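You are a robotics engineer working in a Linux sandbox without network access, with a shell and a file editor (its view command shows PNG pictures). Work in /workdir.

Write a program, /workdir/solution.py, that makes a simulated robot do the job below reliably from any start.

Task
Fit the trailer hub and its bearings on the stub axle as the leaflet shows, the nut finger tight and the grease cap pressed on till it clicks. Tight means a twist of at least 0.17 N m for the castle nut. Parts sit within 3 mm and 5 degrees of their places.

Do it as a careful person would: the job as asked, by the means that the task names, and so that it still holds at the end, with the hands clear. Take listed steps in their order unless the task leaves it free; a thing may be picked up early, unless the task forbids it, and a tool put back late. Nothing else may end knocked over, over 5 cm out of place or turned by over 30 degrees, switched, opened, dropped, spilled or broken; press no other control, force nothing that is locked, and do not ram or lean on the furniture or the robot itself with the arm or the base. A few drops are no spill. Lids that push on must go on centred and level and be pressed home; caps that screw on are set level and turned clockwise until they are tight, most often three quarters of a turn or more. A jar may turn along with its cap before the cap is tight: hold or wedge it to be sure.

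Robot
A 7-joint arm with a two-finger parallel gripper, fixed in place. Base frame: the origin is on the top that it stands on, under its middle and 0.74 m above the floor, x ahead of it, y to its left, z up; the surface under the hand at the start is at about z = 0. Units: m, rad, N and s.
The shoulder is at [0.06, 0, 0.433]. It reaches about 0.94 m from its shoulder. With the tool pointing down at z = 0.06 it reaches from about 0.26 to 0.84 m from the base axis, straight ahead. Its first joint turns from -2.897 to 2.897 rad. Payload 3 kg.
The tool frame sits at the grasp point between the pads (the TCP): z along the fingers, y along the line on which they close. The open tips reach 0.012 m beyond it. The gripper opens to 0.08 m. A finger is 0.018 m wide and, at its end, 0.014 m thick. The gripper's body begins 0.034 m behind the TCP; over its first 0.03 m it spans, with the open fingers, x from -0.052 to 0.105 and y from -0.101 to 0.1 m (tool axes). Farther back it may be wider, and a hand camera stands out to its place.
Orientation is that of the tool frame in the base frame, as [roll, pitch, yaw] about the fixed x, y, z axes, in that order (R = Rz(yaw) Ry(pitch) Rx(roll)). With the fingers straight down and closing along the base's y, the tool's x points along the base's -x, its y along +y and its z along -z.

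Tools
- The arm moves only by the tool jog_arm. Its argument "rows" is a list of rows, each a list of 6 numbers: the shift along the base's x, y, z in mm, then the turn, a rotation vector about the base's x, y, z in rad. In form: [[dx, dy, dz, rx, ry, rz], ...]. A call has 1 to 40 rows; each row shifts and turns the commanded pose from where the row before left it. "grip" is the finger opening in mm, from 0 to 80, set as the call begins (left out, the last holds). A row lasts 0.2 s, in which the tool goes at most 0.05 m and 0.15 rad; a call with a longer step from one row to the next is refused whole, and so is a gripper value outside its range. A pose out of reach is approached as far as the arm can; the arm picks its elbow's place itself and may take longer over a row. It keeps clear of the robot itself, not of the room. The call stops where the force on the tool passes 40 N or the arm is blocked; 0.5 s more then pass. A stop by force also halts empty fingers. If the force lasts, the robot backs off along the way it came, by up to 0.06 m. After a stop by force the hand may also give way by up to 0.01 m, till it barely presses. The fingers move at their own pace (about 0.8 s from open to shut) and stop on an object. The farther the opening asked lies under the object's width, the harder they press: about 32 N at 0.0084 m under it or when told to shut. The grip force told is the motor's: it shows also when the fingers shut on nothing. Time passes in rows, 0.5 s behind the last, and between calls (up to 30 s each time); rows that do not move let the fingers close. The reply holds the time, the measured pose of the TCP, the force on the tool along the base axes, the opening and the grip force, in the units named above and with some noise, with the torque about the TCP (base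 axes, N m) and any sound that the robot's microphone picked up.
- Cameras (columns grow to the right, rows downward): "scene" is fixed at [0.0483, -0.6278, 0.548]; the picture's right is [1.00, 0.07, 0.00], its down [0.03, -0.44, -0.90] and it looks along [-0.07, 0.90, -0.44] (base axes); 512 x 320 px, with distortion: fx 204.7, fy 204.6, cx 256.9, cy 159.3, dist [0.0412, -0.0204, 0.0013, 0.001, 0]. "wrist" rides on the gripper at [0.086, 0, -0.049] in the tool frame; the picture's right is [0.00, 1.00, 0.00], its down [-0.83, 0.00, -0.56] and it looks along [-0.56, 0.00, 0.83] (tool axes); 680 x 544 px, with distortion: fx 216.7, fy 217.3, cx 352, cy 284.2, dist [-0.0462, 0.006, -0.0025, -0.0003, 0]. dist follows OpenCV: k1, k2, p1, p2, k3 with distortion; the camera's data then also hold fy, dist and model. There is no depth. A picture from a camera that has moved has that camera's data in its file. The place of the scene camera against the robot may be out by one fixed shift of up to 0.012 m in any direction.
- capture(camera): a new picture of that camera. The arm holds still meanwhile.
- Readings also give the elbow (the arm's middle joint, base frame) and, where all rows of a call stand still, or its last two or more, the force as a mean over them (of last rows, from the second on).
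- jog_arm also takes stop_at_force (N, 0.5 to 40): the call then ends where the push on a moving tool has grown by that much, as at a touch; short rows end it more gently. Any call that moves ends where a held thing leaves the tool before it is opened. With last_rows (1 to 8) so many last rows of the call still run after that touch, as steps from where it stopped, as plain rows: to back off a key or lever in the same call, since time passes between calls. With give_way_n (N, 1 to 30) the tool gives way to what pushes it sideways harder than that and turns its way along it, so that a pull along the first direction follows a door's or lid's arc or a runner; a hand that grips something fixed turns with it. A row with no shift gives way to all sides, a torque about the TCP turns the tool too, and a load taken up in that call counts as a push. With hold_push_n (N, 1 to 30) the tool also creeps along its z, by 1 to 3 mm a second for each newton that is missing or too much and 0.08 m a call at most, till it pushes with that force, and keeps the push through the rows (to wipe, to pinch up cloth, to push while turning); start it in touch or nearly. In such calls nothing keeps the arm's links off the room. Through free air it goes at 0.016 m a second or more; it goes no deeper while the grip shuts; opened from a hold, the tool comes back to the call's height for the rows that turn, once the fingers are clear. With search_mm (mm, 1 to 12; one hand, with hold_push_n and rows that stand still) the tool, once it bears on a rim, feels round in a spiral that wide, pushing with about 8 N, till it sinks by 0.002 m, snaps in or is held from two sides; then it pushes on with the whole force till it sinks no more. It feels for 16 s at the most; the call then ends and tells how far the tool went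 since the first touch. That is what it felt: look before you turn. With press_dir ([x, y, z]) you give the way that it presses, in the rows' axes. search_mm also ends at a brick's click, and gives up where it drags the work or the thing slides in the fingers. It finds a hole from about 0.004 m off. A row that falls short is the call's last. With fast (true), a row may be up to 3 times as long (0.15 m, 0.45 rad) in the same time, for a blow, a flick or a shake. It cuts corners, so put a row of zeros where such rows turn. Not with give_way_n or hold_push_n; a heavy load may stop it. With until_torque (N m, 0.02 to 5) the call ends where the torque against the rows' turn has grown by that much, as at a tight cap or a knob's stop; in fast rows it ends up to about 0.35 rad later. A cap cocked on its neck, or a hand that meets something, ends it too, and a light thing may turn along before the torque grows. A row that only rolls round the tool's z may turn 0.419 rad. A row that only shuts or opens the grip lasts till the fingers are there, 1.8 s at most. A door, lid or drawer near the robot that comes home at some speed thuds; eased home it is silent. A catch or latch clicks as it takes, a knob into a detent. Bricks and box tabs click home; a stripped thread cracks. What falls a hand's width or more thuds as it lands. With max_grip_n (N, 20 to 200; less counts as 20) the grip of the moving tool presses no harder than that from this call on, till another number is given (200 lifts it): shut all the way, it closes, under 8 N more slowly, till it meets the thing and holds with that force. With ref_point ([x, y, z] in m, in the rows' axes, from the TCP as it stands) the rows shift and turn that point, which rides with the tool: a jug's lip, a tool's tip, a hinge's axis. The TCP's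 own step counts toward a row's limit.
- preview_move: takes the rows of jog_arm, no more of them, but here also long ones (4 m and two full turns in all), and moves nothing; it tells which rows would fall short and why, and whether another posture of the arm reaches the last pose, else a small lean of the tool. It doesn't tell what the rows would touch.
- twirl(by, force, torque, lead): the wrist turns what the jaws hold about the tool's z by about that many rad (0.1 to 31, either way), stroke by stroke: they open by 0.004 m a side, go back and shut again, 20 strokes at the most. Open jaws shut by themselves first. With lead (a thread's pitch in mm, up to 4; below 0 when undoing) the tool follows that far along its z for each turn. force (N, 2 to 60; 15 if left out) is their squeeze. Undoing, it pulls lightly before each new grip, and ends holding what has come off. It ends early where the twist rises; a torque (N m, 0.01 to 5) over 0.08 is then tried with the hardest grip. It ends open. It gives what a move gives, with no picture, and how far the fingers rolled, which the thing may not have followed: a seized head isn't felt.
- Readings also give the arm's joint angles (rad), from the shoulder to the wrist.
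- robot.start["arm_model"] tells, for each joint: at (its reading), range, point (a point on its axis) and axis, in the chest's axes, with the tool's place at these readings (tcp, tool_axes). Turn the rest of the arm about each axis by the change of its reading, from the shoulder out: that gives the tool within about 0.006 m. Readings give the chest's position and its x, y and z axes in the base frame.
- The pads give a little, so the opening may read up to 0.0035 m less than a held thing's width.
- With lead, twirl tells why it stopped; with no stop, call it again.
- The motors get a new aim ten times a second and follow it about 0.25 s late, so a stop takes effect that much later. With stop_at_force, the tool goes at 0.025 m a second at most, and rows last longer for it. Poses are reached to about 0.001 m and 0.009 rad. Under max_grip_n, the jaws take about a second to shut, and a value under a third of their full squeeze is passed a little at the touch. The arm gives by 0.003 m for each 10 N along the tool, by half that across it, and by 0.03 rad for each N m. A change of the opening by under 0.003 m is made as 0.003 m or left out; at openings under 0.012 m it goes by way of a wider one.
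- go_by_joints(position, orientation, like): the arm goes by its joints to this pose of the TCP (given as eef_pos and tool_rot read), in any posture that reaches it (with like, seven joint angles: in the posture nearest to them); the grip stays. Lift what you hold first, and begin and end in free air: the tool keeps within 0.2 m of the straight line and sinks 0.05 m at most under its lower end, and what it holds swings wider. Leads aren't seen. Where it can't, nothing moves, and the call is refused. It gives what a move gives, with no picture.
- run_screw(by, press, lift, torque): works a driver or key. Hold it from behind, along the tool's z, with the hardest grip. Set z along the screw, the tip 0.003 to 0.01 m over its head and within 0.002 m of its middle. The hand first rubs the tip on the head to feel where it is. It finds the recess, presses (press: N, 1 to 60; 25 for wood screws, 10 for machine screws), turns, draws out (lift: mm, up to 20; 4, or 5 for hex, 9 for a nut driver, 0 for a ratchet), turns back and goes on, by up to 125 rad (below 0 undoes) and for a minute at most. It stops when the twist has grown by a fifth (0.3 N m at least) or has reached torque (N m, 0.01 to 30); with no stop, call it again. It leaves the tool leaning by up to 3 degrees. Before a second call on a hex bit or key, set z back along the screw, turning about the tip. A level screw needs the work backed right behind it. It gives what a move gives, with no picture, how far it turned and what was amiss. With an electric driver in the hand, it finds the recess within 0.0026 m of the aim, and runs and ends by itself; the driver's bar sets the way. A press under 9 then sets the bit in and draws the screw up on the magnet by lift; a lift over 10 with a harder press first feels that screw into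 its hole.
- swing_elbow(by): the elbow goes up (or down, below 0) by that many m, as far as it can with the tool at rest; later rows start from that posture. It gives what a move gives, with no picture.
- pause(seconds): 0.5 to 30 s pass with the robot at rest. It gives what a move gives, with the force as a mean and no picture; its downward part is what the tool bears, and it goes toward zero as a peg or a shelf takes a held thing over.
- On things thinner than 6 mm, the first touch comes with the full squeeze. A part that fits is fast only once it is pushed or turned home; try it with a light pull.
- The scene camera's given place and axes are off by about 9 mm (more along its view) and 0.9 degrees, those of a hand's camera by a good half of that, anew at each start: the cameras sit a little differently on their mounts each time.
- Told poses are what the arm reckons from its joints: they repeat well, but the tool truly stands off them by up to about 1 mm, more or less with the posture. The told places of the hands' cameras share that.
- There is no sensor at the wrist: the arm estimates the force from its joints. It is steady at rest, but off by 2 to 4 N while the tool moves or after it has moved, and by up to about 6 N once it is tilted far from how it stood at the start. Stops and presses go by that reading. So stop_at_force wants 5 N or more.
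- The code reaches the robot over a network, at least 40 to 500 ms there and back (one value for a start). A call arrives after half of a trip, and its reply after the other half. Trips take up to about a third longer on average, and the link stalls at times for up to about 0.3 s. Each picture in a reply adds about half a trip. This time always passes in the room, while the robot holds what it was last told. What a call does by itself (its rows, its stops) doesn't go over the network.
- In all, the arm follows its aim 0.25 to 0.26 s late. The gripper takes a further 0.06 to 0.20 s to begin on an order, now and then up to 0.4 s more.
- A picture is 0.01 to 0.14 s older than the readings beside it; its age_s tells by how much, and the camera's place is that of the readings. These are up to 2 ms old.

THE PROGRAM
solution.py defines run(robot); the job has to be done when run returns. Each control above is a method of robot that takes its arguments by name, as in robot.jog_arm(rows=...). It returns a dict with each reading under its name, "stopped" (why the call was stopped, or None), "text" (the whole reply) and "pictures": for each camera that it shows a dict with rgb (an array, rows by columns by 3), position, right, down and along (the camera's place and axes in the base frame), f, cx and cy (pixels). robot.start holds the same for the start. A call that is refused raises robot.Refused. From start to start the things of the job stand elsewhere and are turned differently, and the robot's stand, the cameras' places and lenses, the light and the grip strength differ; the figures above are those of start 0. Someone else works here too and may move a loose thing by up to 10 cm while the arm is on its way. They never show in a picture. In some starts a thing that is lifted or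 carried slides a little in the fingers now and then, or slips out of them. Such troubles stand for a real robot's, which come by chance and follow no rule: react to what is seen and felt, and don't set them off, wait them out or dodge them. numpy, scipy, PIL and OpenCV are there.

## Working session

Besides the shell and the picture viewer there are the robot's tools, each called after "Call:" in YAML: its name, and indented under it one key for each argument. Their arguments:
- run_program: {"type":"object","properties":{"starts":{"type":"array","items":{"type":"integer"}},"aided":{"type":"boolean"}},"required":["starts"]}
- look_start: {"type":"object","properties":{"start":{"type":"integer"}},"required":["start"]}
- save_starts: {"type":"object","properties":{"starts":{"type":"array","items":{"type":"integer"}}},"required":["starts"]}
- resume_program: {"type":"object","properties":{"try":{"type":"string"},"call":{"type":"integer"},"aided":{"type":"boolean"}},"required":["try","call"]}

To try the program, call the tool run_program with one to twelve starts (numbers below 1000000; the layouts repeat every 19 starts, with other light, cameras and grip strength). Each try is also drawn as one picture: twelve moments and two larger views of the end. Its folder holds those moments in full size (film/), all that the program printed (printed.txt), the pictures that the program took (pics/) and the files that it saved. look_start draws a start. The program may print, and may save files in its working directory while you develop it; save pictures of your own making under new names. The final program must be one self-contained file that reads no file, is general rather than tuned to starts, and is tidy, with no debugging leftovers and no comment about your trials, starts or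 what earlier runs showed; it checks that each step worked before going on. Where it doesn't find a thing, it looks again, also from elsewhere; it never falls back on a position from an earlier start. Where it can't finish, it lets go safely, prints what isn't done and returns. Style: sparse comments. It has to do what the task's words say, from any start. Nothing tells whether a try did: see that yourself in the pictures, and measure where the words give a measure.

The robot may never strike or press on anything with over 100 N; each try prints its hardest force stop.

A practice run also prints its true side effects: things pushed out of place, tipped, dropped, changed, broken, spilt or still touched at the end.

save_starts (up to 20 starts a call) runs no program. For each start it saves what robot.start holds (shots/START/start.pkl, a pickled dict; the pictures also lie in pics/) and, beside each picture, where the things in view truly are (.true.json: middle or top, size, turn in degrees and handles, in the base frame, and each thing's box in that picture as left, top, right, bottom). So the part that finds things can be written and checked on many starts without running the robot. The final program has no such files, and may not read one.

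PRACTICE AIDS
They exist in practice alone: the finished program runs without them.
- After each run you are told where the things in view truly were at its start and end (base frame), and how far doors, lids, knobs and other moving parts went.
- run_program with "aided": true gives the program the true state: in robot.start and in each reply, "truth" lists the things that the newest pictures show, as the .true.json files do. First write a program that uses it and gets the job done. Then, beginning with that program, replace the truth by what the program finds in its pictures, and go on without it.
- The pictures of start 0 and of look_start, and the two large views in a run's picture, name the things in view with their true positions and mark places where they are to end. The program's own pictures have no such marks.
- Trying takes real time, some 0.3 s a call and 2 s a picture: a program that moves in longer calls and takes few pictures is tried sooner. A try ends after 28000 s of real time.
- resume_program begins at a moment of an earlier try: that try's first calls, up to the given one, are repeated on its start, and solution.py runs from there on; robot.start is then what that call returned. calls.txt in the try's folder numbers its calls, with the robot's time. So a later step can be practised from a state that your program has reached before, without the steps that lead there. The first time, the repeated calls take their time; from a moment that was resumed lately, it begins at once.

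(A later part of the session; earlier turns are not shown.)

```bash
cd /workdir && ls && wc -l src/*.py
```

```text
dev
pics
runs
shots
solution.py
src
src_pre_mask
src_v036
src_v041
src_v046
src_v047
src_v056
start0
  126 src/a_cam.py
  101 src/b1_axle.py
   13 src/b2_bench.py
   11 src/b3_edges.py
   94 src/b4_parts.py
  101 src/b5_find.py
  138 src/c_arm.py
  128 src/d_room.py
  573 src/e_job.py
 1285 total
```

```bash
cd /workdir && cat src/e_job.py
```

```text
TIP, TIP_CORNER = np.array([0.0, 0.0, 0.012]), np.array([-0.009, 0.0, 0.012])
LEVEL = np.zeros(3)
# The leans at which the hand's camera and its back come down to the bench, and the utmost lean.
CAMERA_LOW, BACK_LOW, CAMERA_UP = np.radians([25, -46, -92])
# The finger opening and the force with which each part is pressed home.
PRESSES = {SEAL: (0.033, 30), LARGE: (0.027, 30), HUB: (0.034, 20), SMALL: (0.022, 30),
           WASHER: (0.021, 12), NUT: (0.014, 8), CAP: (0.020, 30)}
PUSH_FITS = (SEAL, LARGE, SMALL, CAP)
# The tilt at which an overturned part is let go: bearings then tip upright, the nut and the cap rest on their sides.
RELEASE_TILTS = {LARGE: 1.08, SMALL: 1.08, NUT: 1.88, CAP: 1.75}


class Pose:
    def __init__(self, position, yaw, lean=LEVEL):
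        self.position, self.yaw, self.lean = position, yaw, lean
        self.rotation = attitude(yaw, lean)

    def __iter__(self):
        return iter((self.position, self.yaw, self.lean))

    def raised(self, z):
        return Pose(at(self.position, z), self.yaw, self.lean)

    def shifted(self, shift):
        return Pose(self.position + shift, self.yaw, self.lean)

    def points(self, opening):
        return self.position + hand_points(opening) @ self.rotation.T

    def within_reach(self):
        return min(reach_margins(self.position, self.rotation)) > 0


class Grasp:
    """A hold on a part; `pitch` is the hand's lean at which the part hangs upright, `gap` the room round the open hand."""

    def __init__(self, seen, pose, pitch, opening, gap):
        self.part, self.pose, self.pitch, self.opening, self.gap = seen.part, pose, pitch, opening, gap
        self.offset = (seen.centre - pose.position) @ pose.rotation
        self.width = None

    def holding_at(self, centre, yaw, pitch):
        lean = lean_toward(yaw, pitch)
        return Pose(centre - attitude(yaw, lean) @ self.offset, yaw, lean)


class Job:
    def __init__(self, robot):
        self.robot, self.arm = robot, Arm(robot)
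        self.room = self.grasp = None
        self.waiting = list(PARTS)
        self.tumbled = {}  # parts that may lie any way up, with the pictures that show them
        self.last_place = {}
        self.failed_holds, self.false_leads, self.blocked_at = [], [], []

    # Moving about

    def first_reachable(self, options, path):
        """Of options given as (cost, pose, ...), the cheapest whose path the arm can follow."""
        for option in sorted(options, key=lambda option: option[0])[:25]:
            if self.arm.reaches([tuple(pose) for pose in path(option[1])]):
                return option[1:]
        raise OutOfReach("no pose within the arm's reach")

    def axle_yaw(self, yaw):
        ahead = bearing_of(self.room.axle)
        return np.clip(yaw, ahead - 1.6, ahead + 3.2)

    def rise(self, z=CRUISE):
        arm = self.arm
        if arm.position[2] < z - 0.002:
            self.move(Pose(at(arm.position, z), arm.yaw, arm.lean))

    def move(self, pose, **options):
        """A move through free air, taken up again if it is halted; from a thing in its way the hand backs off."""
        arm = self.arm
        for _ in range(3):
            if arm.go(*pose, step=0.025 if self.grasp else 0.035, **options):
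                return
            touching = "outside" in arm.reply["stopped"]
            self.check_hold()
            if touching:
                break
        self.blocked_at.append(arm.position[:2])
        arm.go(arm.position - 0.04 * flat(bearing_of(arm.position)), None, arm.lean, step=0.004, stop_at_force=15)
        raise Blocked("the arm's way is blocked")

    def travel(self, pose, **options):
        """Goes to a pose at cruising height or over it, turning the hand over the axle where there is room."""
        hanging = np.hypot(self.grasp.part.radius, self.grasp.part.grasp) if self.grasp else 0
        arm, z = self.arm, max(pose.position[2], CRUISE, AXLE_TOP + 0.01 + hanging)
        self.rise(z)
        near = np.linalg.norm((pose.position - arm.position)[:2]) < 0.03 and abs(pose.yaw - arm.yaw) < 0.3
        if not near:
            for yaw in (self.axle_yaw(arm.yaw), self.axle_yaw(pose.yaw)):
                if np.linalg.norm(arm.position[:2] - self.room.axle) > 0.02 or abs(yaw - arm.yaw) > 0.1:
                    self.move(Pose(at(self.room.axle, z), yaw))
        self.move(pose.raised(z), **options)

    # Looking

    def sweep(self, xy):
        """Four close pictures all round, from as near to `xy` as the hand has room to turn."""
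        ends = [at(xy + share * (self.room.axle - xy), CRUISE) for share in np.linspace(0, 1, 21)]
        place = next((end for end in ends if Pose(end, 0).within_reach() and self.room.margin(end)[0] > 0.1), ends[-1])
        yaws = self.turns_at(place)
        self.travel(Pose(place, yaws[0]), grip=80)
        return self.views_round(place, yaws)

    def overview(self, aside):
        """Four pictures of the whole bench."""
        place = lookout(bearing_of(self.room.axle) + aside)
        yaws = self.turns_at(place)
        self.travel(Pose(at(self.room.axle, CRUISE), self.axle_yaw(yaws[0])))
        self.move(Pose(lookout(bearing_of(self.room.axle)), self.arm.yaw))
        views = self.views_round(place, yaws)
        self.move(Pose(lookout(bearing_of(self.room.axle)), self.axle_yaw(self.arm.yaw)))
        return views

    def turns_at(self, place):
        yaws = bearing_of(place) + np.array([-1.5, 0, 1.5, 3.0])
        return yaws if self.arm.yaw < yaws.mean() else yaws[::-1]

    def views_round(self, place, yaws):
        views = []
        for yaw in yaws:
            self.move(Pose(place, yaw))
            views.append(self.arm.look())
        return views

    def find_axle(self):
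        arm = self.arm
        views = [View(self.robot.start["pictures"][camera]) for camera in ("wrist", "scene")]
        self.rise(0.35)
        for bearing in (0.0, 0.7, -0.7, 1.4, -1.4, None):
            for rough in (plate for plate in map(find_plate, views) if plate is not None):
                place = at(rough, HIGH) + 0.06 * flat(bearing_of(rough))
                self.move(Pose(at(place, 0.35), bearing_of(place) - 1.5), grip=80)
                views = self.views_round(place, self.turns_at(place))
                for plate in (plate for plate in map(find_plate, views) if plate is not None):
                    plate, mount, miss = calibrate(views, plate, np.zeros(6))
                    if miss < 0.8:
                        arm.mount = mount
                        return plate, views
                self.rise(0.35)
            if bearing is not None:
                place = at(SHOULDER, 0.38) + 0.42 * flat(bearing)
                self.move(Pose(place, bearing))
                views = self.views_round(place, bearing + np.array([0, 1.5, -1.5]))
        raise Trouble("the stub axle was not found")

    def survey(self):
        plate, views = self.find_axle()
        self.room = Room(plate, views)
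        plate, self.arm.mount, _ = calibrate(views + self.sweep(plate[:2]), plate, self.arm.mount)
        self.room = Room(plate, views)
        self.locate(views, [HUB, WASHER, SEAL, CAP, LARGE, SMALL, NUT])

    def locate(self, views, parts):
        """Finds the parts that stand upright anywhere on the bench."""
        room = self.room
        for part in parts:
            seen = find_among(views, part, *room.spots(views, part, room.axle, 0.44), tumbled=False)[0]
            self.lose(part, seen.xy, fell=False)
            if seen.score > 0.5:
                self.remember(seen)
                room.clutter &= room.grid.beyond(seen.xy, part.radius + 0.025)

    def gone(self, views, seen, least):
        """Whether the pictures fail to show the part as it was seen."""
        return best_at(views, seen.part, patch(seen.xy, seen.centre[2], 0.001, 0.001), seen.rotation).score < least

    def remember(self, seen):
        room, part = self.room, seen.part
        room.parts[part], self.last_place[part] = seen, seen.xy
        if part is HUB:
            room.free(seen.xy, 0.1)
        if part is WASHER and abs(seen.foot - PEG_SHOULDER) < 0.002:
            room.stand = seen.xy

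    def lose(self, part, near, fell):
        """Forgets where a part lies; if it `fell`, it may lie any way up."""
        self.room.parts.pop(part, None)
        self.last_place[part] = near[:2]
        if fell:
            self.tumbled[part] = []

    def doubt(self, seen, fell=False):
        """Gives up a sighting that has led to nothing."""
        self.false_leads.append((seen.part, seen.xy))
        self.lose(seen.part, seen.xy, fell)

    def likeliest(self, views, part, centre, reach, tumbled, visited=()):
        room = self.room
        for view in views:
            view.screen(room.posts(but=part))
        spots, odds = room.spots(views, part, centre, reach)
        odds -= 0.3 * room.grid.read(room.clutter, spots) + 0.4 * np.linalg.norm(spots[:, :2] - self.last_place[part], axis=1)
        for xy in [xy for other, xy in self.false_leads if other is part] + 2 * list(visited):
            odds -= 0.15 * (np.linalg.norm(spots[:, :2] - xy, axis=1) < 0.025)
        return find_among(views, part, spots, odds, tumbled)

    def search(self, part):
        """Looks closely round the part's last place, then at the likeliest places on the whole bench, asking less each time."""
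        place, found, visited = self.last_place[part], [], []
        for attempt in range(8):
            views, tumbled = self.sweep(place), part in self.tumbled or attempt > 0
            if self.room.hub_fitted:
                self.room.see_studs(views)
            seen, merit = self.likeliest(views, part, place, 0.06 if attempt else 0.14, tumbled)
            visited += [seen.xy] + [place] * (attempt > 0)
            found.append((merit if seen.score > 0.4 else 0, seen, views if tumbled else None))
            merit, seen, views = max(found, key=lambda entry: entry[0])
            if merit > 0.8 - 0.1 * attempt:
                if views:
                    self.tumbled[part] = views
                self.remember(seen)
                return
            views = self.overview((0, 0.4, -0.4)[attempt % 3])
            self.locate(views, [other for other, known in self.room.parts.items() if self.gone(views, known, 0.3)])
            place = self.likeliest(views, part, self.room.axle, 0.5, True, visited)[0].xy
        raise Trouble(f"the {part.name} was not found")

    def confirm(self, views, seen):
        """The sighting made exact in new pictures, or None if the part is not there."""
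        part, tumbled = seen.part, seen.part in self.tumbled
        if tumbled:
            views[-1].screen(self.room.posts(but=part))
            self.tumbled[part] += views[-1:]
            exact = find_lie(self.tumbled[part], part, patch(seen.xy, seen.foot, 0.008, 0.002))
        else:
            exact = find_level(views, part, patch(seen.xy, seen.foot, 0.012, 0.002))
        if self.gone(views[-1:], exact, 0.2 if tumbled else 0.58):
            self.doubt(seen)
            return None
        self.remember(exact)
        return exact

    # Taking and laying down

    def holds(self, seen, opening, depth):
        """The ways to take the part with the TCP `depth` behind its middle, each with its cost."""
        part, room = seen.part, self.room
        by_shape = part is HUB or (part is NUT and seen.tilt < 0.5)
        headings = np.arange(0, 6.28, part.period) + (part is NUT) * np.pi / 2 if by_shape else np.radians(np.arange(0, 360, 10))
        lowest = seen.foot + (-0.002 if part is WASHER and abs(seen.foot - PEG_SHOULDER) < 0.002 else 0.0012)
        hand, way_out = hand_points(opening), room.way_out(seen)
        # A bearing that stands on its wide end is taken with the low corners of leaning pads.
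        wide_foot = (part is LARGE and seen.tilt < 0.5) or (part is SMALL and seen.tilt > 2.6)
        for heading, pitch in product(headings, np.radians(np.arange(-195, 165, 5))):
            rotation = seen.rotation @ attitude(heading, lean_toward(heading, pitch))
            if rotation[2, 2] > -0.6 or abs(rotation[2, 1]) > (0.5 if by_shape else 0.1):
                continue
            heading, lean = heading_and_lean(rotation)
            yaw = wrist_yaw(heading, seen.xy)
            if yaw is None:
                continue
            points = hand @ rotation.T
            position = seen.centre - rotation @ [wide_foot * np.clip(-0.012 * rotation[2, 0], -0.005, 0.005), 0, depth]
            position[2] = max(position[2], lowest - points[len(BODY):, 2].min())
            pose = Pose(position, yaw, lean)
            if not pose.within_reach() or position[2] + points[:len(BODY), 2].min() < 0.001:
                continue
            gaps = room.gaps(position + way_out + points, but=part)
            if way_out.any():
                gaps = np.minimum(gaps, room.gaps(position + points, but=part, overhang=True))
            cost = crowding(gaps) + 10 * (gaps.min() < 0) + 0.08 * abs(yaw - self.arm.yaw) + 2 * np.linalg.norm(lean)
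            cost += 10 * min(abs(pitch), 0.6) + 6 * max(0, pitch - CAMERA_LOW, BACK_LOW - pitch)
            cost += sum(3 for other, failed in self.failed_holds if other is part and np.trace(failed.T @ rotation) > 2.8)
            yield cost, pose, Grasp(seen, pose, pitch, opening, gaps.min())

    def plan_grasp(self, seen):
        """Where the part is hemmed in, the fingers open less and take only its top."""
        part, options, way_out = seen.part, [], self.room.way_out(seen)
        usual = part.grasp - part.height / 2
        for extra, (slack, depth) in enumerate([(0.014, usual), (0.008, usual), (0.008, max(usual, part.height / 2 + 0.005))]):
            options += [(cost + extra, *rest) for cost, *rest in self.holds(seen, part.width + slack, depth)]
            if options and min(options, key=lambda option: option[0])[2].gap > 0.002:
                break
        return self.first_reachable(options, lambda pose: [pose.shifted(way_out).raised(CRUISE), pose.shifted(way_out), pose])[1]

    def approach(self, seen):
        """Goes over the part, looking at it twice on the way; returns the hold and the sighting, or None."""
        arm, views = self.arm, []
        for close in (False, True):
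            grasp, way_out = self.plan_grasp(seen), self.room.way_out(seen)
            entry = grasp.pose.shifted(way_out)
            self.travel(entry.raised(CRUISE), grip=1000 * grasp.opening)
            if close:
                above = entry.raised(seen.top + 0.03)
                descend = arm.go if grasp.gap > 0.001 else arm.creep
                descend(*above)
            if np.linalg.norm(way_out) > 0.01:
                continue
            views.append(arm.look())
            axis, seen = seen.rotation[:, 2], self.confirm(views, seen)
            if seen is None or (close and seen.rotation[:, 2] @ axis < np.cos(0.2)):
                return None
        yaw, lean = grasp.pose.yaw, grasp.pose.lean
        if seen.part.period and seen.tilt < 0.1:
            spin = np.arctan2(seen.rotation[1, 0], seen.rotation[0, 0]) + (seen.part is NUT) * np.pi / 2
            change = wrap(spin - yaw, seen.part.period)
            yaw, lean = yaw + change, turn(change * UP) @ lean
        grasp.pose = Pose(seen.centre - attitude(yaw, lean) @ grasp.offset, yaw, lean)
        return grasp, seen

    def pick(self, part):
        """One try at taking the part; on success `self.grasp` is set."""
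        arm = self.arm
        self.rise()
        arm.unwind(bearing_of(self.room.axle))
        if part not in self.room.parts:
            self.search(part)
        try:
            ready = self.approach(self.room.parts[part])
        except OutOfReach:
            self.doubt(self.room.parts[part])
            return
        if ready is None:
            return
        grasp, seen = ready
        way_out = self.room.way_out(seen)
        entry = grasp.pose.shifted(way_out)
        arm.settle(*entry.raised(arm.position[2]))
        if arm.creep(*entry) and way_out.any():
            arm.creep(*grasp.pose)
        arrived = np.linalg.norm(arm.position - grasp.pose.position) < 0.004
        if arrived:
            self.close_on(seen, grasp)
        if way_out.any():
            arm.go(*entry.raised(arm.position[2] + 0.002), step=0.004, stop_at_force=12)
        if self.grasp is None:
            self.failed_holds.append((part, grasp.pose.rotation))
            if arrived:
                self.doubt(seen, fell=True)
            else:
                self.lose(part, seen.xy, fell=True)

    def close_on(self, seen, grasp):
        arm, part = self.arm, seen.part
        grasp.offset = (seen.centre - arm.position) @ arm.rotation
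        if part is SEAL:
            arm.grip(0.0395, max_grip_n=35)
        else:
            arm.grip(0, max_grip_n=20)
        grasp.width = arm.width
        if arm.squeezing and (part is SEAL or -0.003 < arm.width - part.width < 0.003 + 0.003 * (seen.tilt > 0.5)):
            self.grasp = grasp
            self.room.parts.pop(part)
            self.tumbled.pop(part, None)
        else:
            arm.grip(grasp.opening)

    def check_hold(self):
        arm, grasp = self.arm, self.grasp
        if grasp is None:
            return
        arm.jog(np.zeros((2, 6)))
        if not arm.squeezing or arm.width <= grasp.width - 0.006:
            raise Dropped

    def lay_down(self, sure=False):
        """Lays the held part on a free spot, as near to upright as the hand can turn it; `sure`: it sits in the fingers as planned."""
        arm, room, grasp, part = self.arm, self.room, self.grasp, self.grasp.part
        left = RELEASE_TILTS.get(part, np.pi / 2) if grasp.pitch < -2 else 0.55
        pitch = np.clip(grasp.pitch, max(CAMERA_UP, min(BACK_LOW, grasp.pitch + left)), CAMERA_LOW)
        rise = part.rise(turn((pitch - grasp.pitch) * flat(np.pi / 2)))
        options = []
        for spot in patch(room.axle, 0.0, 0.32, 0.04):
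            free = min(room.gaps(patch(spot, 0.0, part.radius + 0.02, 0.01)).min(), room.margin(spot)[0] - 0.09)
            blocked = any(np.linalg.norm(spot[:2] - xy) < 0.08 for xy in self.blocked_at)
            if blocked or free < 0 or min(reach_margins(at(spot, 0.013), attitude(0))) < 0.02:
                continue
            for yaw in bearing_of(spot) + np.arange(-1.6, 3.3, 0.4):
                pose = grasp.holding_at(spot + rise * UP, yaw, pitch)
                pose.position[2] += max(0, 0.001 + 0.008 * (pitch < -1.4) - pose.points(part.width + 0.014)[:, 2].min())
                if pose.within_reach() and pose.raised(CRUISE).within_reach():
                    wrist_room = room.margin(pose.position - 0.207 * pose.rotation[:, 2])[0]
                    cost = crowding(room.gaps(pose.points(part.width + 0.024))) - 20 * min(free, 0.05) - 12 * min(wrist_room, 0.22)
                    cost += np.linalg.norm((spot - arm.position)[:2]) + 0.05 * abs(yaw - arm.yaw)
                    options.append((cost + 5 * max(0, 0.48 - np.linalg.norm(spot[:2] - SHOULDER)), pose, spot))
        pose, spot = self.first_reachable(options, lambda pose: [Pose(at(pose.position, CRUISE), pose.yaw), pose.raised(CRUISE), pose])
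        self.travel(pose.raised(CRUISE))
        self.move(pose.raised(pose.position[2] + (0.015 if sure else 0.03)))
        arm.creep(*pose, force=6)
        self.release(0.024)
        self.lose(part, spot, fell=not sure or abs(pitch - grasp.pitch) > 0.1)
        arm.go(*pose.raised(arm.position[2] + 0.05), step=0.006)
        self.rise()

    def release(self, slack=0.014):
        if self.grasp:
            self.arm.grip(self.grasp.part.width + slack)
        self.grasp = None

    # At the axle

    def over_axle(self, foot, yaw, shift=LEVEL):
        part = self.grasp.part
        return self.grasp.holding_at(at(self.room.axle, foot + part.height / 2) + shift, yaw, self.grasp.pitch)

    def thread_on(self):
        """Carries the held part over the axle and lowers it until it bears; returns the height of its top, or None if it won't go on."""
        arm, part = self.arm, self.grasp.part
        start, end = AXLE_TOP + (0.014 if part is CAP else 0.008), part.seat - part.height - 0.012
        yaws = sorted(self.axle_yaw(arm.yaw + np.arange(-5, 5, 0.2)), key=lambda yaw: abs(yaw - arm.yaw))
        yaw = next((yaw for yaw in yaws if self.over_axle(start, yaw).within_reach()), yaws[0])
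        above = self.over_axle(start, yaw)
        self.rise(above.position[2] + 0.008)
        self.move(above.raised(above.position[2] + 0.008))
        tries = []
        for along, across in ((0, 0), (1.3, 0), (-1.3, 0), (0, 1.3), (0, -1.3), (2.6, 0), (-2.6, 0), (4, 0), (-4, 0), (None, None)):
            shift = min(tries, key=lambda tried: tried[0])[1] if along is None else (along * flat(yaw) + across * flat(yaw + np.pi / 2)) / 1000
            self.rise(above.position[2])
            arm.settle(*self.over_axle(start, yaw, shift))
            self.check_hold()
            low = self.over_axle(end, yaw, shift)
            arm.creep(*low.raised(max(low.position[2], 0.081)))
            foot = start + arm.position[2] - above.position[2]
            tries.append((foot + 0.0005 * bool(tries), shift))
            if foot < (0.092 if part is CAP else AXLE_TOP - 0.0015):
                return foot + part.height
        return foot + part.height if foot < 0.106 else None

    def run_nut_down(self):
        """Turns the nut between the fingers down its thread; tells whether it came tight."""
        arm = self.arm
        arm.grip(0, max_grip_n=200)
        self.grasp = None
        tight = any(arm.twirl(31, 0.25) for _ in range(3))
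        arm.twirl(0.4, 0.35)
        arm.grip(NUT.width + 0.014)
        return tight

    def pressing_pose(self, part, opening):
        """The fingertips on both sides of the seated part's top; leant over for parts too low for the palm to clear the axle."""
        top = at(self.room.axle, part.seat)
        if part.seat > 0.07:
            return Pose(top + TIP, self.axle_yaw(self.arm.yaw))
        options = []
        for yaw in bearing_of(top) + np.radians(np.arange(-100, 191, 10)):
            lean = lean_toward(yaw, np.radians(-55))
            pose = Pose(top - attitude(yaw, lean) @ TIP_CORNER, yaw, lean)
            toward_robot = np.cos(yaw - bearing_of(top))
            if toward_robot > -0.45 and pose.within_reach() and pose.raised(CRUISE).within_reach():
                options.append((crowding(self.room.gaps(pose.points(opening), axle=False)) - 0.3 * toward_robot, pose))
        return self.first_reachable(options, lambda pose: [Pose(at(top, CRUISE), pose.yaw), pose.raised(CRUISE), pose])[0]

    def press(self, part, pose, start, force):
        """Feels down from `start` above the pose and presses on what it meets; returns how far above the pose that is."""
        arm, seat = self.arm, pose.position[2]
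        self.rise(seat + start)
        arm.settle(*pose.raised(seat + start))
        if not arm.creep(*pose.raised(seat - 0.007)) and (part in PUSH_FITS or arm.position[2] > seat + 0.001):
            touch = arm.position[2]
            arm.go(*pose.raised(touch + 0.002))
            arm.creep(*pose.raised(touch - 0.028), force=force)
        return arm.position[2] - seat

    def press_home(self, part, top):
        """Presses the part down from `top`; returns how far above its seat it stays."""
        opening, force = PRESSES[part]
        self.rise(max(CRUISE, top + 0.025))
        cruise = self.arm.position[2]
        pose = self.pressing_pose(part, opening)
        self.move(Pose(at(self.room.axle, cruise), pose.yaw), grip=1000 * opening)
        self.arm.settle(*pose.raised(cruise))
        proud = self.press(part, pose, max(top - part.seat, 0) + 0.01, force)
        for _ in range(3):
            if part is NUT or proud < -0.0017 or (proud < 0.0013 and (part is not CAP or self.arm.clicked)):
                break
            # A cocked part is levelled by pressing near its rim.
            for side in (1, -1):
                self.press(part, pose.shifted(side * 0.42 * min(part.radius, 0.024) * flat(pose.yaw)), proud + 0.01, force)
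            proud = self.press(part, pose, proud + 0.01, force + 5)
        self.rise(cruise)
        self.move(Pose(at(self.room.axle, cruise), pose.yaw))
        return proud

    def restart_nut(self, proud):
        """A nut that has missed the thread's start lies loose: it is lifted until it catches or comes off, and set down again."""
        arm, axle = self.arm, self.room.axle
        seated = NUT.seat - NUT.height + NUT.grasp
        self.move(Pose(at(axle, CRUISE), arm.yaw), grip=1000 * (NUT.width + 0.014))
        arm.creep(at(axle, seated + proud), arm.yaw, LEVEL)
        arm.grip(0, max_grip_n=20)
        if arm.creep(at(axle, AXLE_TOP + 0.003 + NUT.grasp), arm.yaw, LEVEL):
            arm.creep(at(axle, seated), arm.yaw, LEVEL)

    def tighten(self, top):
        """Runs down the nut, which lies on the thread or in the fingers; returns how far above its seat it stays."""
        tight = self.grasp is not None and self.run_nut_down()
        proud = self.press_home(NUT, top)
        for _ in range(3):
            if proud < -0.0017 or (tight and proud < 0.0015):
                return proud
            self.restart_nut(proud)
            tight = self.run_nut_down()
            proud = self.press_home(NUT, top)
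        if not tight:
            raise Trouble("the castle nut does not come tight")
        return proud

    def bring(self, part):
        """One try at getting the part onto the axle; returns the height of its top there, or None."""
        arm = self.arm
        try:
            if self.grasp is None:
                self.pick(part)
            if self.grasp:
                arm.clicked = False
                askew = abs(self.grasp.pitch) > (0.02 if part is NUT else 0.6) or (part is NUT and self.grasp.offset[2] > 0.008)
                top = None if askew else self.thread_on()
                if top is None:
                    self.lay_down(sure=askew)
                return top
        except Blocked:
            if len(self.blocked_at) > 3:
                raise
        except Dropped:
            self.failed_holds.append((part, self.grasp.pose.rotation))
            self.release()
            if np.linalg.norm(arm.position[:2] - self.room.axle) < part.radius + 0.015:
                return AXLE_TOP + part.height
            self.lose(part, arm.position, fell=True)
        return None

    def fit(self, part):
        for _ in range(16):
            top = self.bring(part)
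            if top is None:
                continue
            if part is NUT:
                proud = self.tighten(top)
            else:
                self.release()
                proud = 0 if part is HUB and abs(top - part.seat) < 0.001 else self.press_home(part, top)
            if proud > 0.0022:
                raise Trouble(f"the {part.name} stays {1000 * proud:.0f} mm above its seat")
            if proud < -0.0017:
                self.lose(part, self.room.axle, fell=True)
            elif part is CAP and not self.arm.clicked:
                raise Trouble("the grease cap does not click")
            else:
                return
        raise Trouble(f"the {part.name} could not be brought to the axle")

    def let_go(self):
        """Leaves the hand empty and clear of the work."""
        arm = self.arm
        if self.grasp:
            with suppress(Trouble, Dropped, self.robot.Refused):
                self.lay_down()
        if arm.squeezing:
            arm.grip(min(arm.width + 0.014, 0.08))
        arm.go(at(arm.position, max(arm.position[2], HIGH)), None, arm.lean)

    def run(self):
        try:
            self.survey()
            while self.waiting:
                self.fit(self.waiting[0])
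                self.room.hub_fitted |= self.waiting.pop(0) is HUB
            print("Done: the hub is fitted, the nut is tight and the cap is on.")
        except Exception as trouble:
            print(f"Stopped: {trouble}. Not fitted: {', '.join(part.name for part in self.waiting)}.")
        self.let_go()


def run(robot):
    Job(robot).run()
```

```bash
cd /workdir && cat src/d_room.py src/b2_bench.py src/c_arm.py
```

```text
def bare_bench(views, grid, z):
    points = grid.points(z)
    return np.max([view.sample(view.bench, view.project(points)) for view in views], 0)


def block(x, y, z):
    """Points that fill a box, about a centimetre apart."""
    lines = [np.linspace(low, high, int(abs(high - low) / 0.011) + 2) for low, high in (x, y, z)]
    return np.stack(np.meshgrid(*lines), -1).reshape(-1, 3)


BODY = np.vstack([block((-0.028, 0.028), (-0.103, 0.103), (-0.1, -0.034)),
                  block((-0.053, -0.028), (-0.022, 0.022), (-0.08, -0.034)),
                  block((0.03, 0.108), (-0.02, 0.02), (-0.08, -0.034)),
                  block((-0.048, 0.048), (-0.048, 0.048), (-0.29, -0.11))[::3]])


def hand_points(opening):
    half = opening / 2
    finger = np.vstack([block((-0.009, 0.009), (half, half + 0.014), (-0.008, 0.012)),
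                        block((-0.011, 0.011), (half + 0.005, half + 0.03), (-0.034, -0.012))])
    return np.vstack([BODY, finger, finger * [1, -1, 1]])


class Room:
    """The bench as surveyed: the axle, the loose parts, and all that is large and not bare bench top."""

    def __init__(self, plate, views):
        self.plate, self.axle = plate, plate[:2]
        self.bolts = [self.axle + 0.075 * flat(plate[2] + (k + 0.5) * np.pi / 2)[:2] for k in range(4)]
        self.parts = {}
        self.stand = None
        self.hub_fitted = False
        self.studs = [(self.axle, HUB.radius)]
        self.grid = Grid(self.axle, 0.6, 0.004)
        self.covered = ndimage.binary_opening(bare_bench(views, self.grid, 0.0) < 0.5, iterations=4) | self.grid.beyond(self.axle, 0.596)
        self.clutter = ndimage.binary_dilation(bare_bench(views, self.grid, 0.012) < 0.5, iterations=2)
        self.clutter &= self.grid.beyond(self.axle, 0.1)
        self.free(self.axle, 0.1)

    def free(self, xy, radius):
        """Takes a known thing's outline off the map of fixed things."""
        self.covered &= self.grid.beyond(xy, radius)
        labels = ndimage.label(self.covered)[0]
        large = np.r_[False, np.bincount(labels.ravel())[1:] * self.grid.step ** 2 > 0.007][labels]
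        self.margins = (ndimage.distance_transform_edt(~large) - ndimage.distance_transform_edt(large)) * self.grid.step

    def margin(self, points):
        """How far points lie from the bench's edge and the large things on it."""
        return self.grid.read(self.margins, np.atleast_2d(points))

    def off_plate(self, points):
        local = (points - at(self.axle, 0)) @ turn(self.plate[2] * UP)
        return np.abs(local[:, :2]).max(1) - PLATE_HALF

    def supports(self, part, points):
        """The places on which the part could stand above these points of the bench."""
        from_axle = np.linalg.norm(points[:, :2] - self.axle, axis=1)
        points, from_axle = points[from_axle > 0.025], from_axle[from_axle > 0.025]
        levels = [points + np.outer(self.off_plate(points) < 0, PLATE_TOP * UP)]
        if self.stand is not None:
            near = points[np.linalg.norm(points[:, :2] - self.stand, axis=1) < 0.035]
            levels += [near + z * UP for z in np.linspace(0.003, PEG_SHOULDER, 5)]
        elif part is WASHER:
            levels.append(points + PEG_SHOULDER * UP)
        if self.hub_fitted:
            levels.append(points[from_axle < HUB.radius] + FLANGE_TOP * UP)
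        return np.vstack(levels)

    def spots(self, views, part, centre, reach):
        """Where something of the part's size shows, away from the other parts, and how much it stands alone on bare bench."""
        grid = Grid(centre, reach + 0.04, 0.002)
        size = int(1.6 * part.radius / grid.step) | 1
        maps = [bare_bench(views, grid, z) for z in (part.height / 2, min(part.radius, 0.026))]
        bare, round_about = (np.min([cv2.blur(level, (k, k)) for level in maps], 0) for k in (size, 2 * size + 1))
        points = grid.points(0.0)[bare < (0.88 if part is WASHER or part in MIRRORING else 0.7)]
        keep = (self.margin(points) > -0.07 * (part is HUB)) & (np.abs(points[:, :2] - centre[:2]).max(1) < reach)
        keep &= (np.abs(np.linalg.norm(points[:, :2] - SHOULDER, axis=1) - 0.5) < 0.38) & (points[:, 0] > -0.05)
        taken = [(seen.xy, other.radius) for other, seen in self.parts.items() if other is not part]
        for xy, radius in taken + [(bolt, 0.015) for bolt in self.bolts]:
            keep &= np.linalg.norm(points[:, :2] - xy, axis=1) > radius
        spots = self.supports(part, points[keep] if keep.sum() > 20 else patch(centre, 0.0, 0.035, 0.002))
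        odds = np.clip(grid.read(round_about - bare, spots), 0, 0.35) * (self.off_plate(spots) > 0.003)
        if self.stand is not None:
            odds[np.linalg.norm(spots[:, :2] - self.stand, axis=1) < 0.038] = 0.05 if part is WASHER else -0.2
        for xy, radius in taken:
            odds[np.linalg.norm(spots[:, :2] - xy, axis=1) < radius + 0.6 * part.radius] = -0.3
        return spots, odds

    def see_studs(self, views):
        hub = find_level(views, HUB, at(self.axle, HUB.seat - HUB.height)[None])
        if hub.score > 0.6:
            self.studs = [(self.axle + (hub.rotation @ [x, y, 0])[:2], 0.008) for x, y in product((-0.035, 0.035), repeat=2)]

    def way_out(self, seen):
        """The level shift that takes a part out from under the fitted hub's flange."""
        outward = at(seen.xy - self.axle, 0)
        depth = HUB.radius + seen.part.radius + 0.005 - np.linalg.norm(outward)
        return outward / np.linalg.norm(outward) * max(depth, 0) * (self.hub_fitted and seen.centre[2] < FLANGE_TOP - 0.01)

    def posts(self, but=None, axle=True, overhang=True):
        """The known things as upright cylinders (place, radius, top, bottom); without `overhang`, the hub's flange reaches down to the bench."""
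        posts = [(seen.xy, part.radius, seen.top) for part, seen in self.parts.items() if part is not but]
        posts += [(bolt, 0.008, 0.016) for bolt in self.bolts]
        if self.stand is not None:
            posts += [(self.stand, 0.035, 0.006), (self.stand, 0.011, PEG_SHOULDER), (self.stand, 0.007, 0.024)]
        if axle:
            posts += [(self.axle, 0.024, 0.045), (self.axle, 0.016, 0.12)]
        posts = [(*post, -1) for post in posts]
        if axle and self.hub_fitted:
            bottom = FLANGE_TOP - 0.009 if overhang else -1
            posts += [(self.axle, 0.032, FLANGE_TOP, -1), (self.axle, HUB.radius, FLANGE_TOP, bottom), (self.axle, 0.026, 0.102, -1)]
            posts += [(xy, radius, 0.09, FLANGE_TOP) for xy, radius in self.studs]
        return posts

    def gaps(self, points, but=None, axle=True, overhang=False):
        """For each obstacle, how near the points come to it."""
        x, y, z = points.T
        gaps = [np.maximum.reduce([np.hypot(x - xy[0], y - xy[1]) - radius, z - top, bottom - z])
                for xy, radius, top, bottom in self.posts(but, axle, overhang)]
        gaps += [self.margin(points) + 0.3 * z, np.maximum(self.off_plate(points), z - PLATE_TOP)]
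        return np.min(gaps, axis=1)


def crowding(gaps):
    return np.sum(400 * np.maximum(0, 0.006 - gaps) + 15 * np.maximum(0, 0.03 - gaps))


def bench_likeness(rgb):
    """Per pixel, from 0 to 1: how much it has the green of the bench top."""
    red, green, blue = np.moveaxis(np.log(cv2.GaussianBlur(rgb.astype(np.float32), (0, 0), 0.8) + 5), -1, 0)
    tint = green - (red + blue) / 2
    sure = (green - red > 0.08) & (green - blue > -0.03) & (tint > 0.08)
    if sure.mean() < 0.01:
        return np.zeros(rgb.shape[:2], np.float32)
    likeness = np.minimum.reduce([(tint / np.median(tint[sure]) - 0.25) / 0.4,
                                  ((green - red) / np.median((green - red)[sure]) - 0.05) / 0.35,
                                  (green - blue - np.median((green - blue)[sure]) + 0.4) / 0.15])
    return np.clip(likeness, 0, 1).astype(np.float32)


CRUISE, HIGH = 0.155, 0.285


def attitude(yaw, lean=np.zeros(3)):
    """Fingers down with the camera looking along `yaw`, then leant by a level rotation vector."""
    return turn(lean) @ turn(yaw * UP) @ np.diag([-1.0, 1.0, -1.0])


def lean_toward(heading, angle):
    return angle * flat(heading - np.pi / 2)


def heading_and_lean(rotation):
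    """The inverse of `attitude`."""
    axis = np.cross(-UP, rotation[:, 2])
    lean = axis / max(np.linalg.norm(axis), 1e-9) * np.arccos(np.clip(-rotation[2, 2], -1, 1))
    level = turn(-lean) @ rotation
    return np.arctan2(-level[1, 0], -level[0, 0]), lean


def bearing_of(xy):
    return np.arctan2(xy[1] - SHOULDER[1], xy[0] - SHOULDER[0])


def lookout(bearing):
    """A place above all that stands on the bench, far enough out for the shoulder not to pass through its singularity."""
    return at(SHOULDER, HIGH) + 0.56 * flat(bearing)


def wrist_yaw(heading, xy):
    """The equal of `heading` that the last joint can take at `xy`, or None."""
    ahead = bearing_of(xy)
    offset = wrap(heading - ahead - 0.8)
    return ahead + 0.8 + offset if abs(offset) < 2.66 else None


def reach_margins(position, rotation):
    """How much nearer to the base, and how much farther out, the wrist could go from this pose."""
    outward, fingers = flat(bearing_of(position)), rotation[:, 2]
    across = outward - (outward @ fingers) * fingers
    wrist = position - 0.207 * fingers - 0.088 * across / np.linalg.norm(across) - at(SHOULDER, 0.433)
    nearest = np.sqrt(max(0.175 ** 2, 0.232 ** 2 - wrist[2] ** 2))
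    return wrist @ outward - nearest, 0.7 - np.linalg.norm(wrist)


class Arm:
    def __init__(self, robot):
        self.robot = robot
        self.mount = np.zeros(6)
        self.yaw = 0.0
        self.clicked = False
        self.note(robot.start)

    def note(self, reply):
        self.reply = reply
        self.position = np.array(reply["eef_pos"], float)
        self.rotation = Rotation.from_euler("xyz", reply["tool_rot"]).as_matrix()
        self.width, self.squeezing = reply["grip_width"], reply["gripper_force"] > 0.7
        self.clicked |= any(sound in str(reply.get("heard")) for sound in ("snap", "click"))
        heading, self.lean = heading_and_lean(self.rotation)
        joints = reply["joint angles"]
        near = joints[0] - joints[6] if np.linalg.norm(self.lean) < 0.3 else self.yaw
        self.yaw = near + wrap(heading - near)
        return reply

    def jog(self, rows, **options):
        return self.note(self.robot.jog_arm(rows=np.asarray(rows, float).tolist(), **options))

    def rows(self, poses, step, swing=0.13):
        """Rows through poses given as (position, yaw, lean), bent round the zone where the wrist would flip."""
        rows, here = [], np.r_[self.position, self.yaw, self.lean]
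        position, rotation = self.position, self.rotation
        for pose in poses:
            change = np.r_[pose] - here
            count = int(max(np.linalg.norm(change[:3]) / step, (abs(change[3]) + np.linalg.norm(change[4:])) / swing)) + 1
            for _ in range(count):
                here = here + change / count
                turned = attitude(here[3], here[4:])
                shift = here[:3] - min(0, reach_margins(here[:3], turned)[0]) * flat(bearing_of(here)) - position
                shift *= min(1, 1.35 * step / max(np.linalg.norm(shift), 1e-9))
                rows.append(np.r_[1000 * shift, Rotation.from_matrix(turned @ rotation.T).as_rotvec()])
                position, rotation = position + shift, turned
        return rows

    def reaches(self, poses):
        rows = self.rows(poses, 0.12, 0.45)
        try:
            answer = self.robot.preview_move(rows=np.array(rows).tolist())
        except self.robot.Refused:
            return False
        return "would fall short" not in answer

    def go(self, position, yaw=None, lean=np.zeros(3), step=0.035, **options):
        """Moves in a straight line; tells whether the move ran through."""
        yaw = self.yaw if yaw is None else yaw
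        rows = self.rows([(position, yaw, lean)], step)
        if "stop_at_force" not in options:
            rows.append(np.zeros(6))
        for first in range(0, len(rows), 40):
            self.yaw += (yaw - self.yaw) * min(1, 40 / (len(rows) - first))
            if self.jog(rows[first:first + 40], **options)["stopped"]:
                return False
        return True

    def creep(self, position, yaw, lean, force=8):
        """Moves slowly enough to meet a hard thing softly; tells whether it got there untouched."""
        return self.go(position, yaw, lean, step=0.0008, stop_at_force=force)

    def settle(self, position, yaw, lean=np.zeros(3)):
        """Moves to a pose and takes up what it lands beside it."""
        for _ in range(3):
            if not self.go(position, yaw, lean):
                return False
            if np.linalg.norm((self.position - position)[:2]) < 0.0005:
                break
        return True

    def unwind(self, bearing):
        """Brings the arm back to its plain posture, elbow up, if it has left it."""
        joints = self.reply["joint angles"]
        if abs(joints[2]) > 1.0 or abs(joints[4]) > 1.3:
            self.go(at(self.position, 0.36), None, self.lean)
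            with suppress(self.robot.Refused):
                self.note(self.robot.go_by_joints(position=at(lookout(bearing), 0.36).tolist(), orientation=[0.0, np.pi, wrap(bearing + 0.8)],
                                                  like=[bearing, 0.2, 0, 1.8, 0, 0.6, -0.8]))
                self.go(lookout(bearing))

    def grip(self, opening, **options):
        self.jog(np.zeros((3, 6)), grip=1000 * opening, **options)

    def twirl(self, by, torque):
        """Turns the nut clockwise; tells whether the twist rose to `torque`."""
        return "twist" in str(self.note(self.robot.twirl(by=by, force=15, torque=torque, lead=1.5))["stopped"])

    def look(self):
        return View(self.robot.capture(camera="wrist")["pictures"]["wrist"], self.mount)
```

```bash
cd /workdir && ls runs/057_start147 && cat runs/057_start147/printed.txt | tail -30; grep -n "^EP" runs/057_start147/log.txt; cat dev/ep.sh; cat dev/lg.sh
```

```text
calls.txt
film
film.png
log.txt
pics
printed.txt
shots.pkl
solution.py
22:EP oil seal OK t 97-144  s180
41:EP large bearing OK t 224-357  s100 L-70 s0
47:EP large bearing OK t 362-406  s0
62:EP small bearing OK t 553-608  s0
80:EP washer OK t 733-802  s13
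86:EP washer OK t 808-861  s0
114:EP castle nut OK t 920-1130  s? L-155 s90 L-115 s0
120:EP castle nut OK t 1135-1212  s0
127:EP castle nut OK t 1217-1291  s0
143:EP grease cap OK t 1512-1566  s0
150:EP grease cap OK t 1571-1626  s0
#!/bin/sh
# ep.sh RUN t0 t1
awk -v a=$2 -v b=$3 '/^[0-9]+ /{t=$1} /DROP/{for(i=1;i<=NF;i++) if($i ~ /^[0-9]+\.[0-9]+$/){t=$i;break}} t>=a && t<=b' /workdir/runs/$1/log.txt | grep -v "^    [a-z]\|overview\|unwound\|^EP" | sed 's/castle //; s/grease //; s/likeliest merit/M/; s/ true tilt/ tt/; s/plan_grasp/G/; s/\] \[.*[0-9]\]$/]/; s/stopped in row [0-9]*: //; s/; the comm.*one//' | cut -c1-112
#!/bin/sh
for d in "$@"; do echo == $d; grep -v "^    [a-z]" /workdir/runs/$d/log.txt | grep -v "^  File\|^     \|sweep\|confirm [a-z]\|   tumbled" | awk '!(/plan_grasp/ && p) {print} {p=/plan_grasp/}' | sed 's/bearing //; s/stopped in row.*the held/held/; s/; the commanded pose is now the measured one//' | cut -c1-130; done
```

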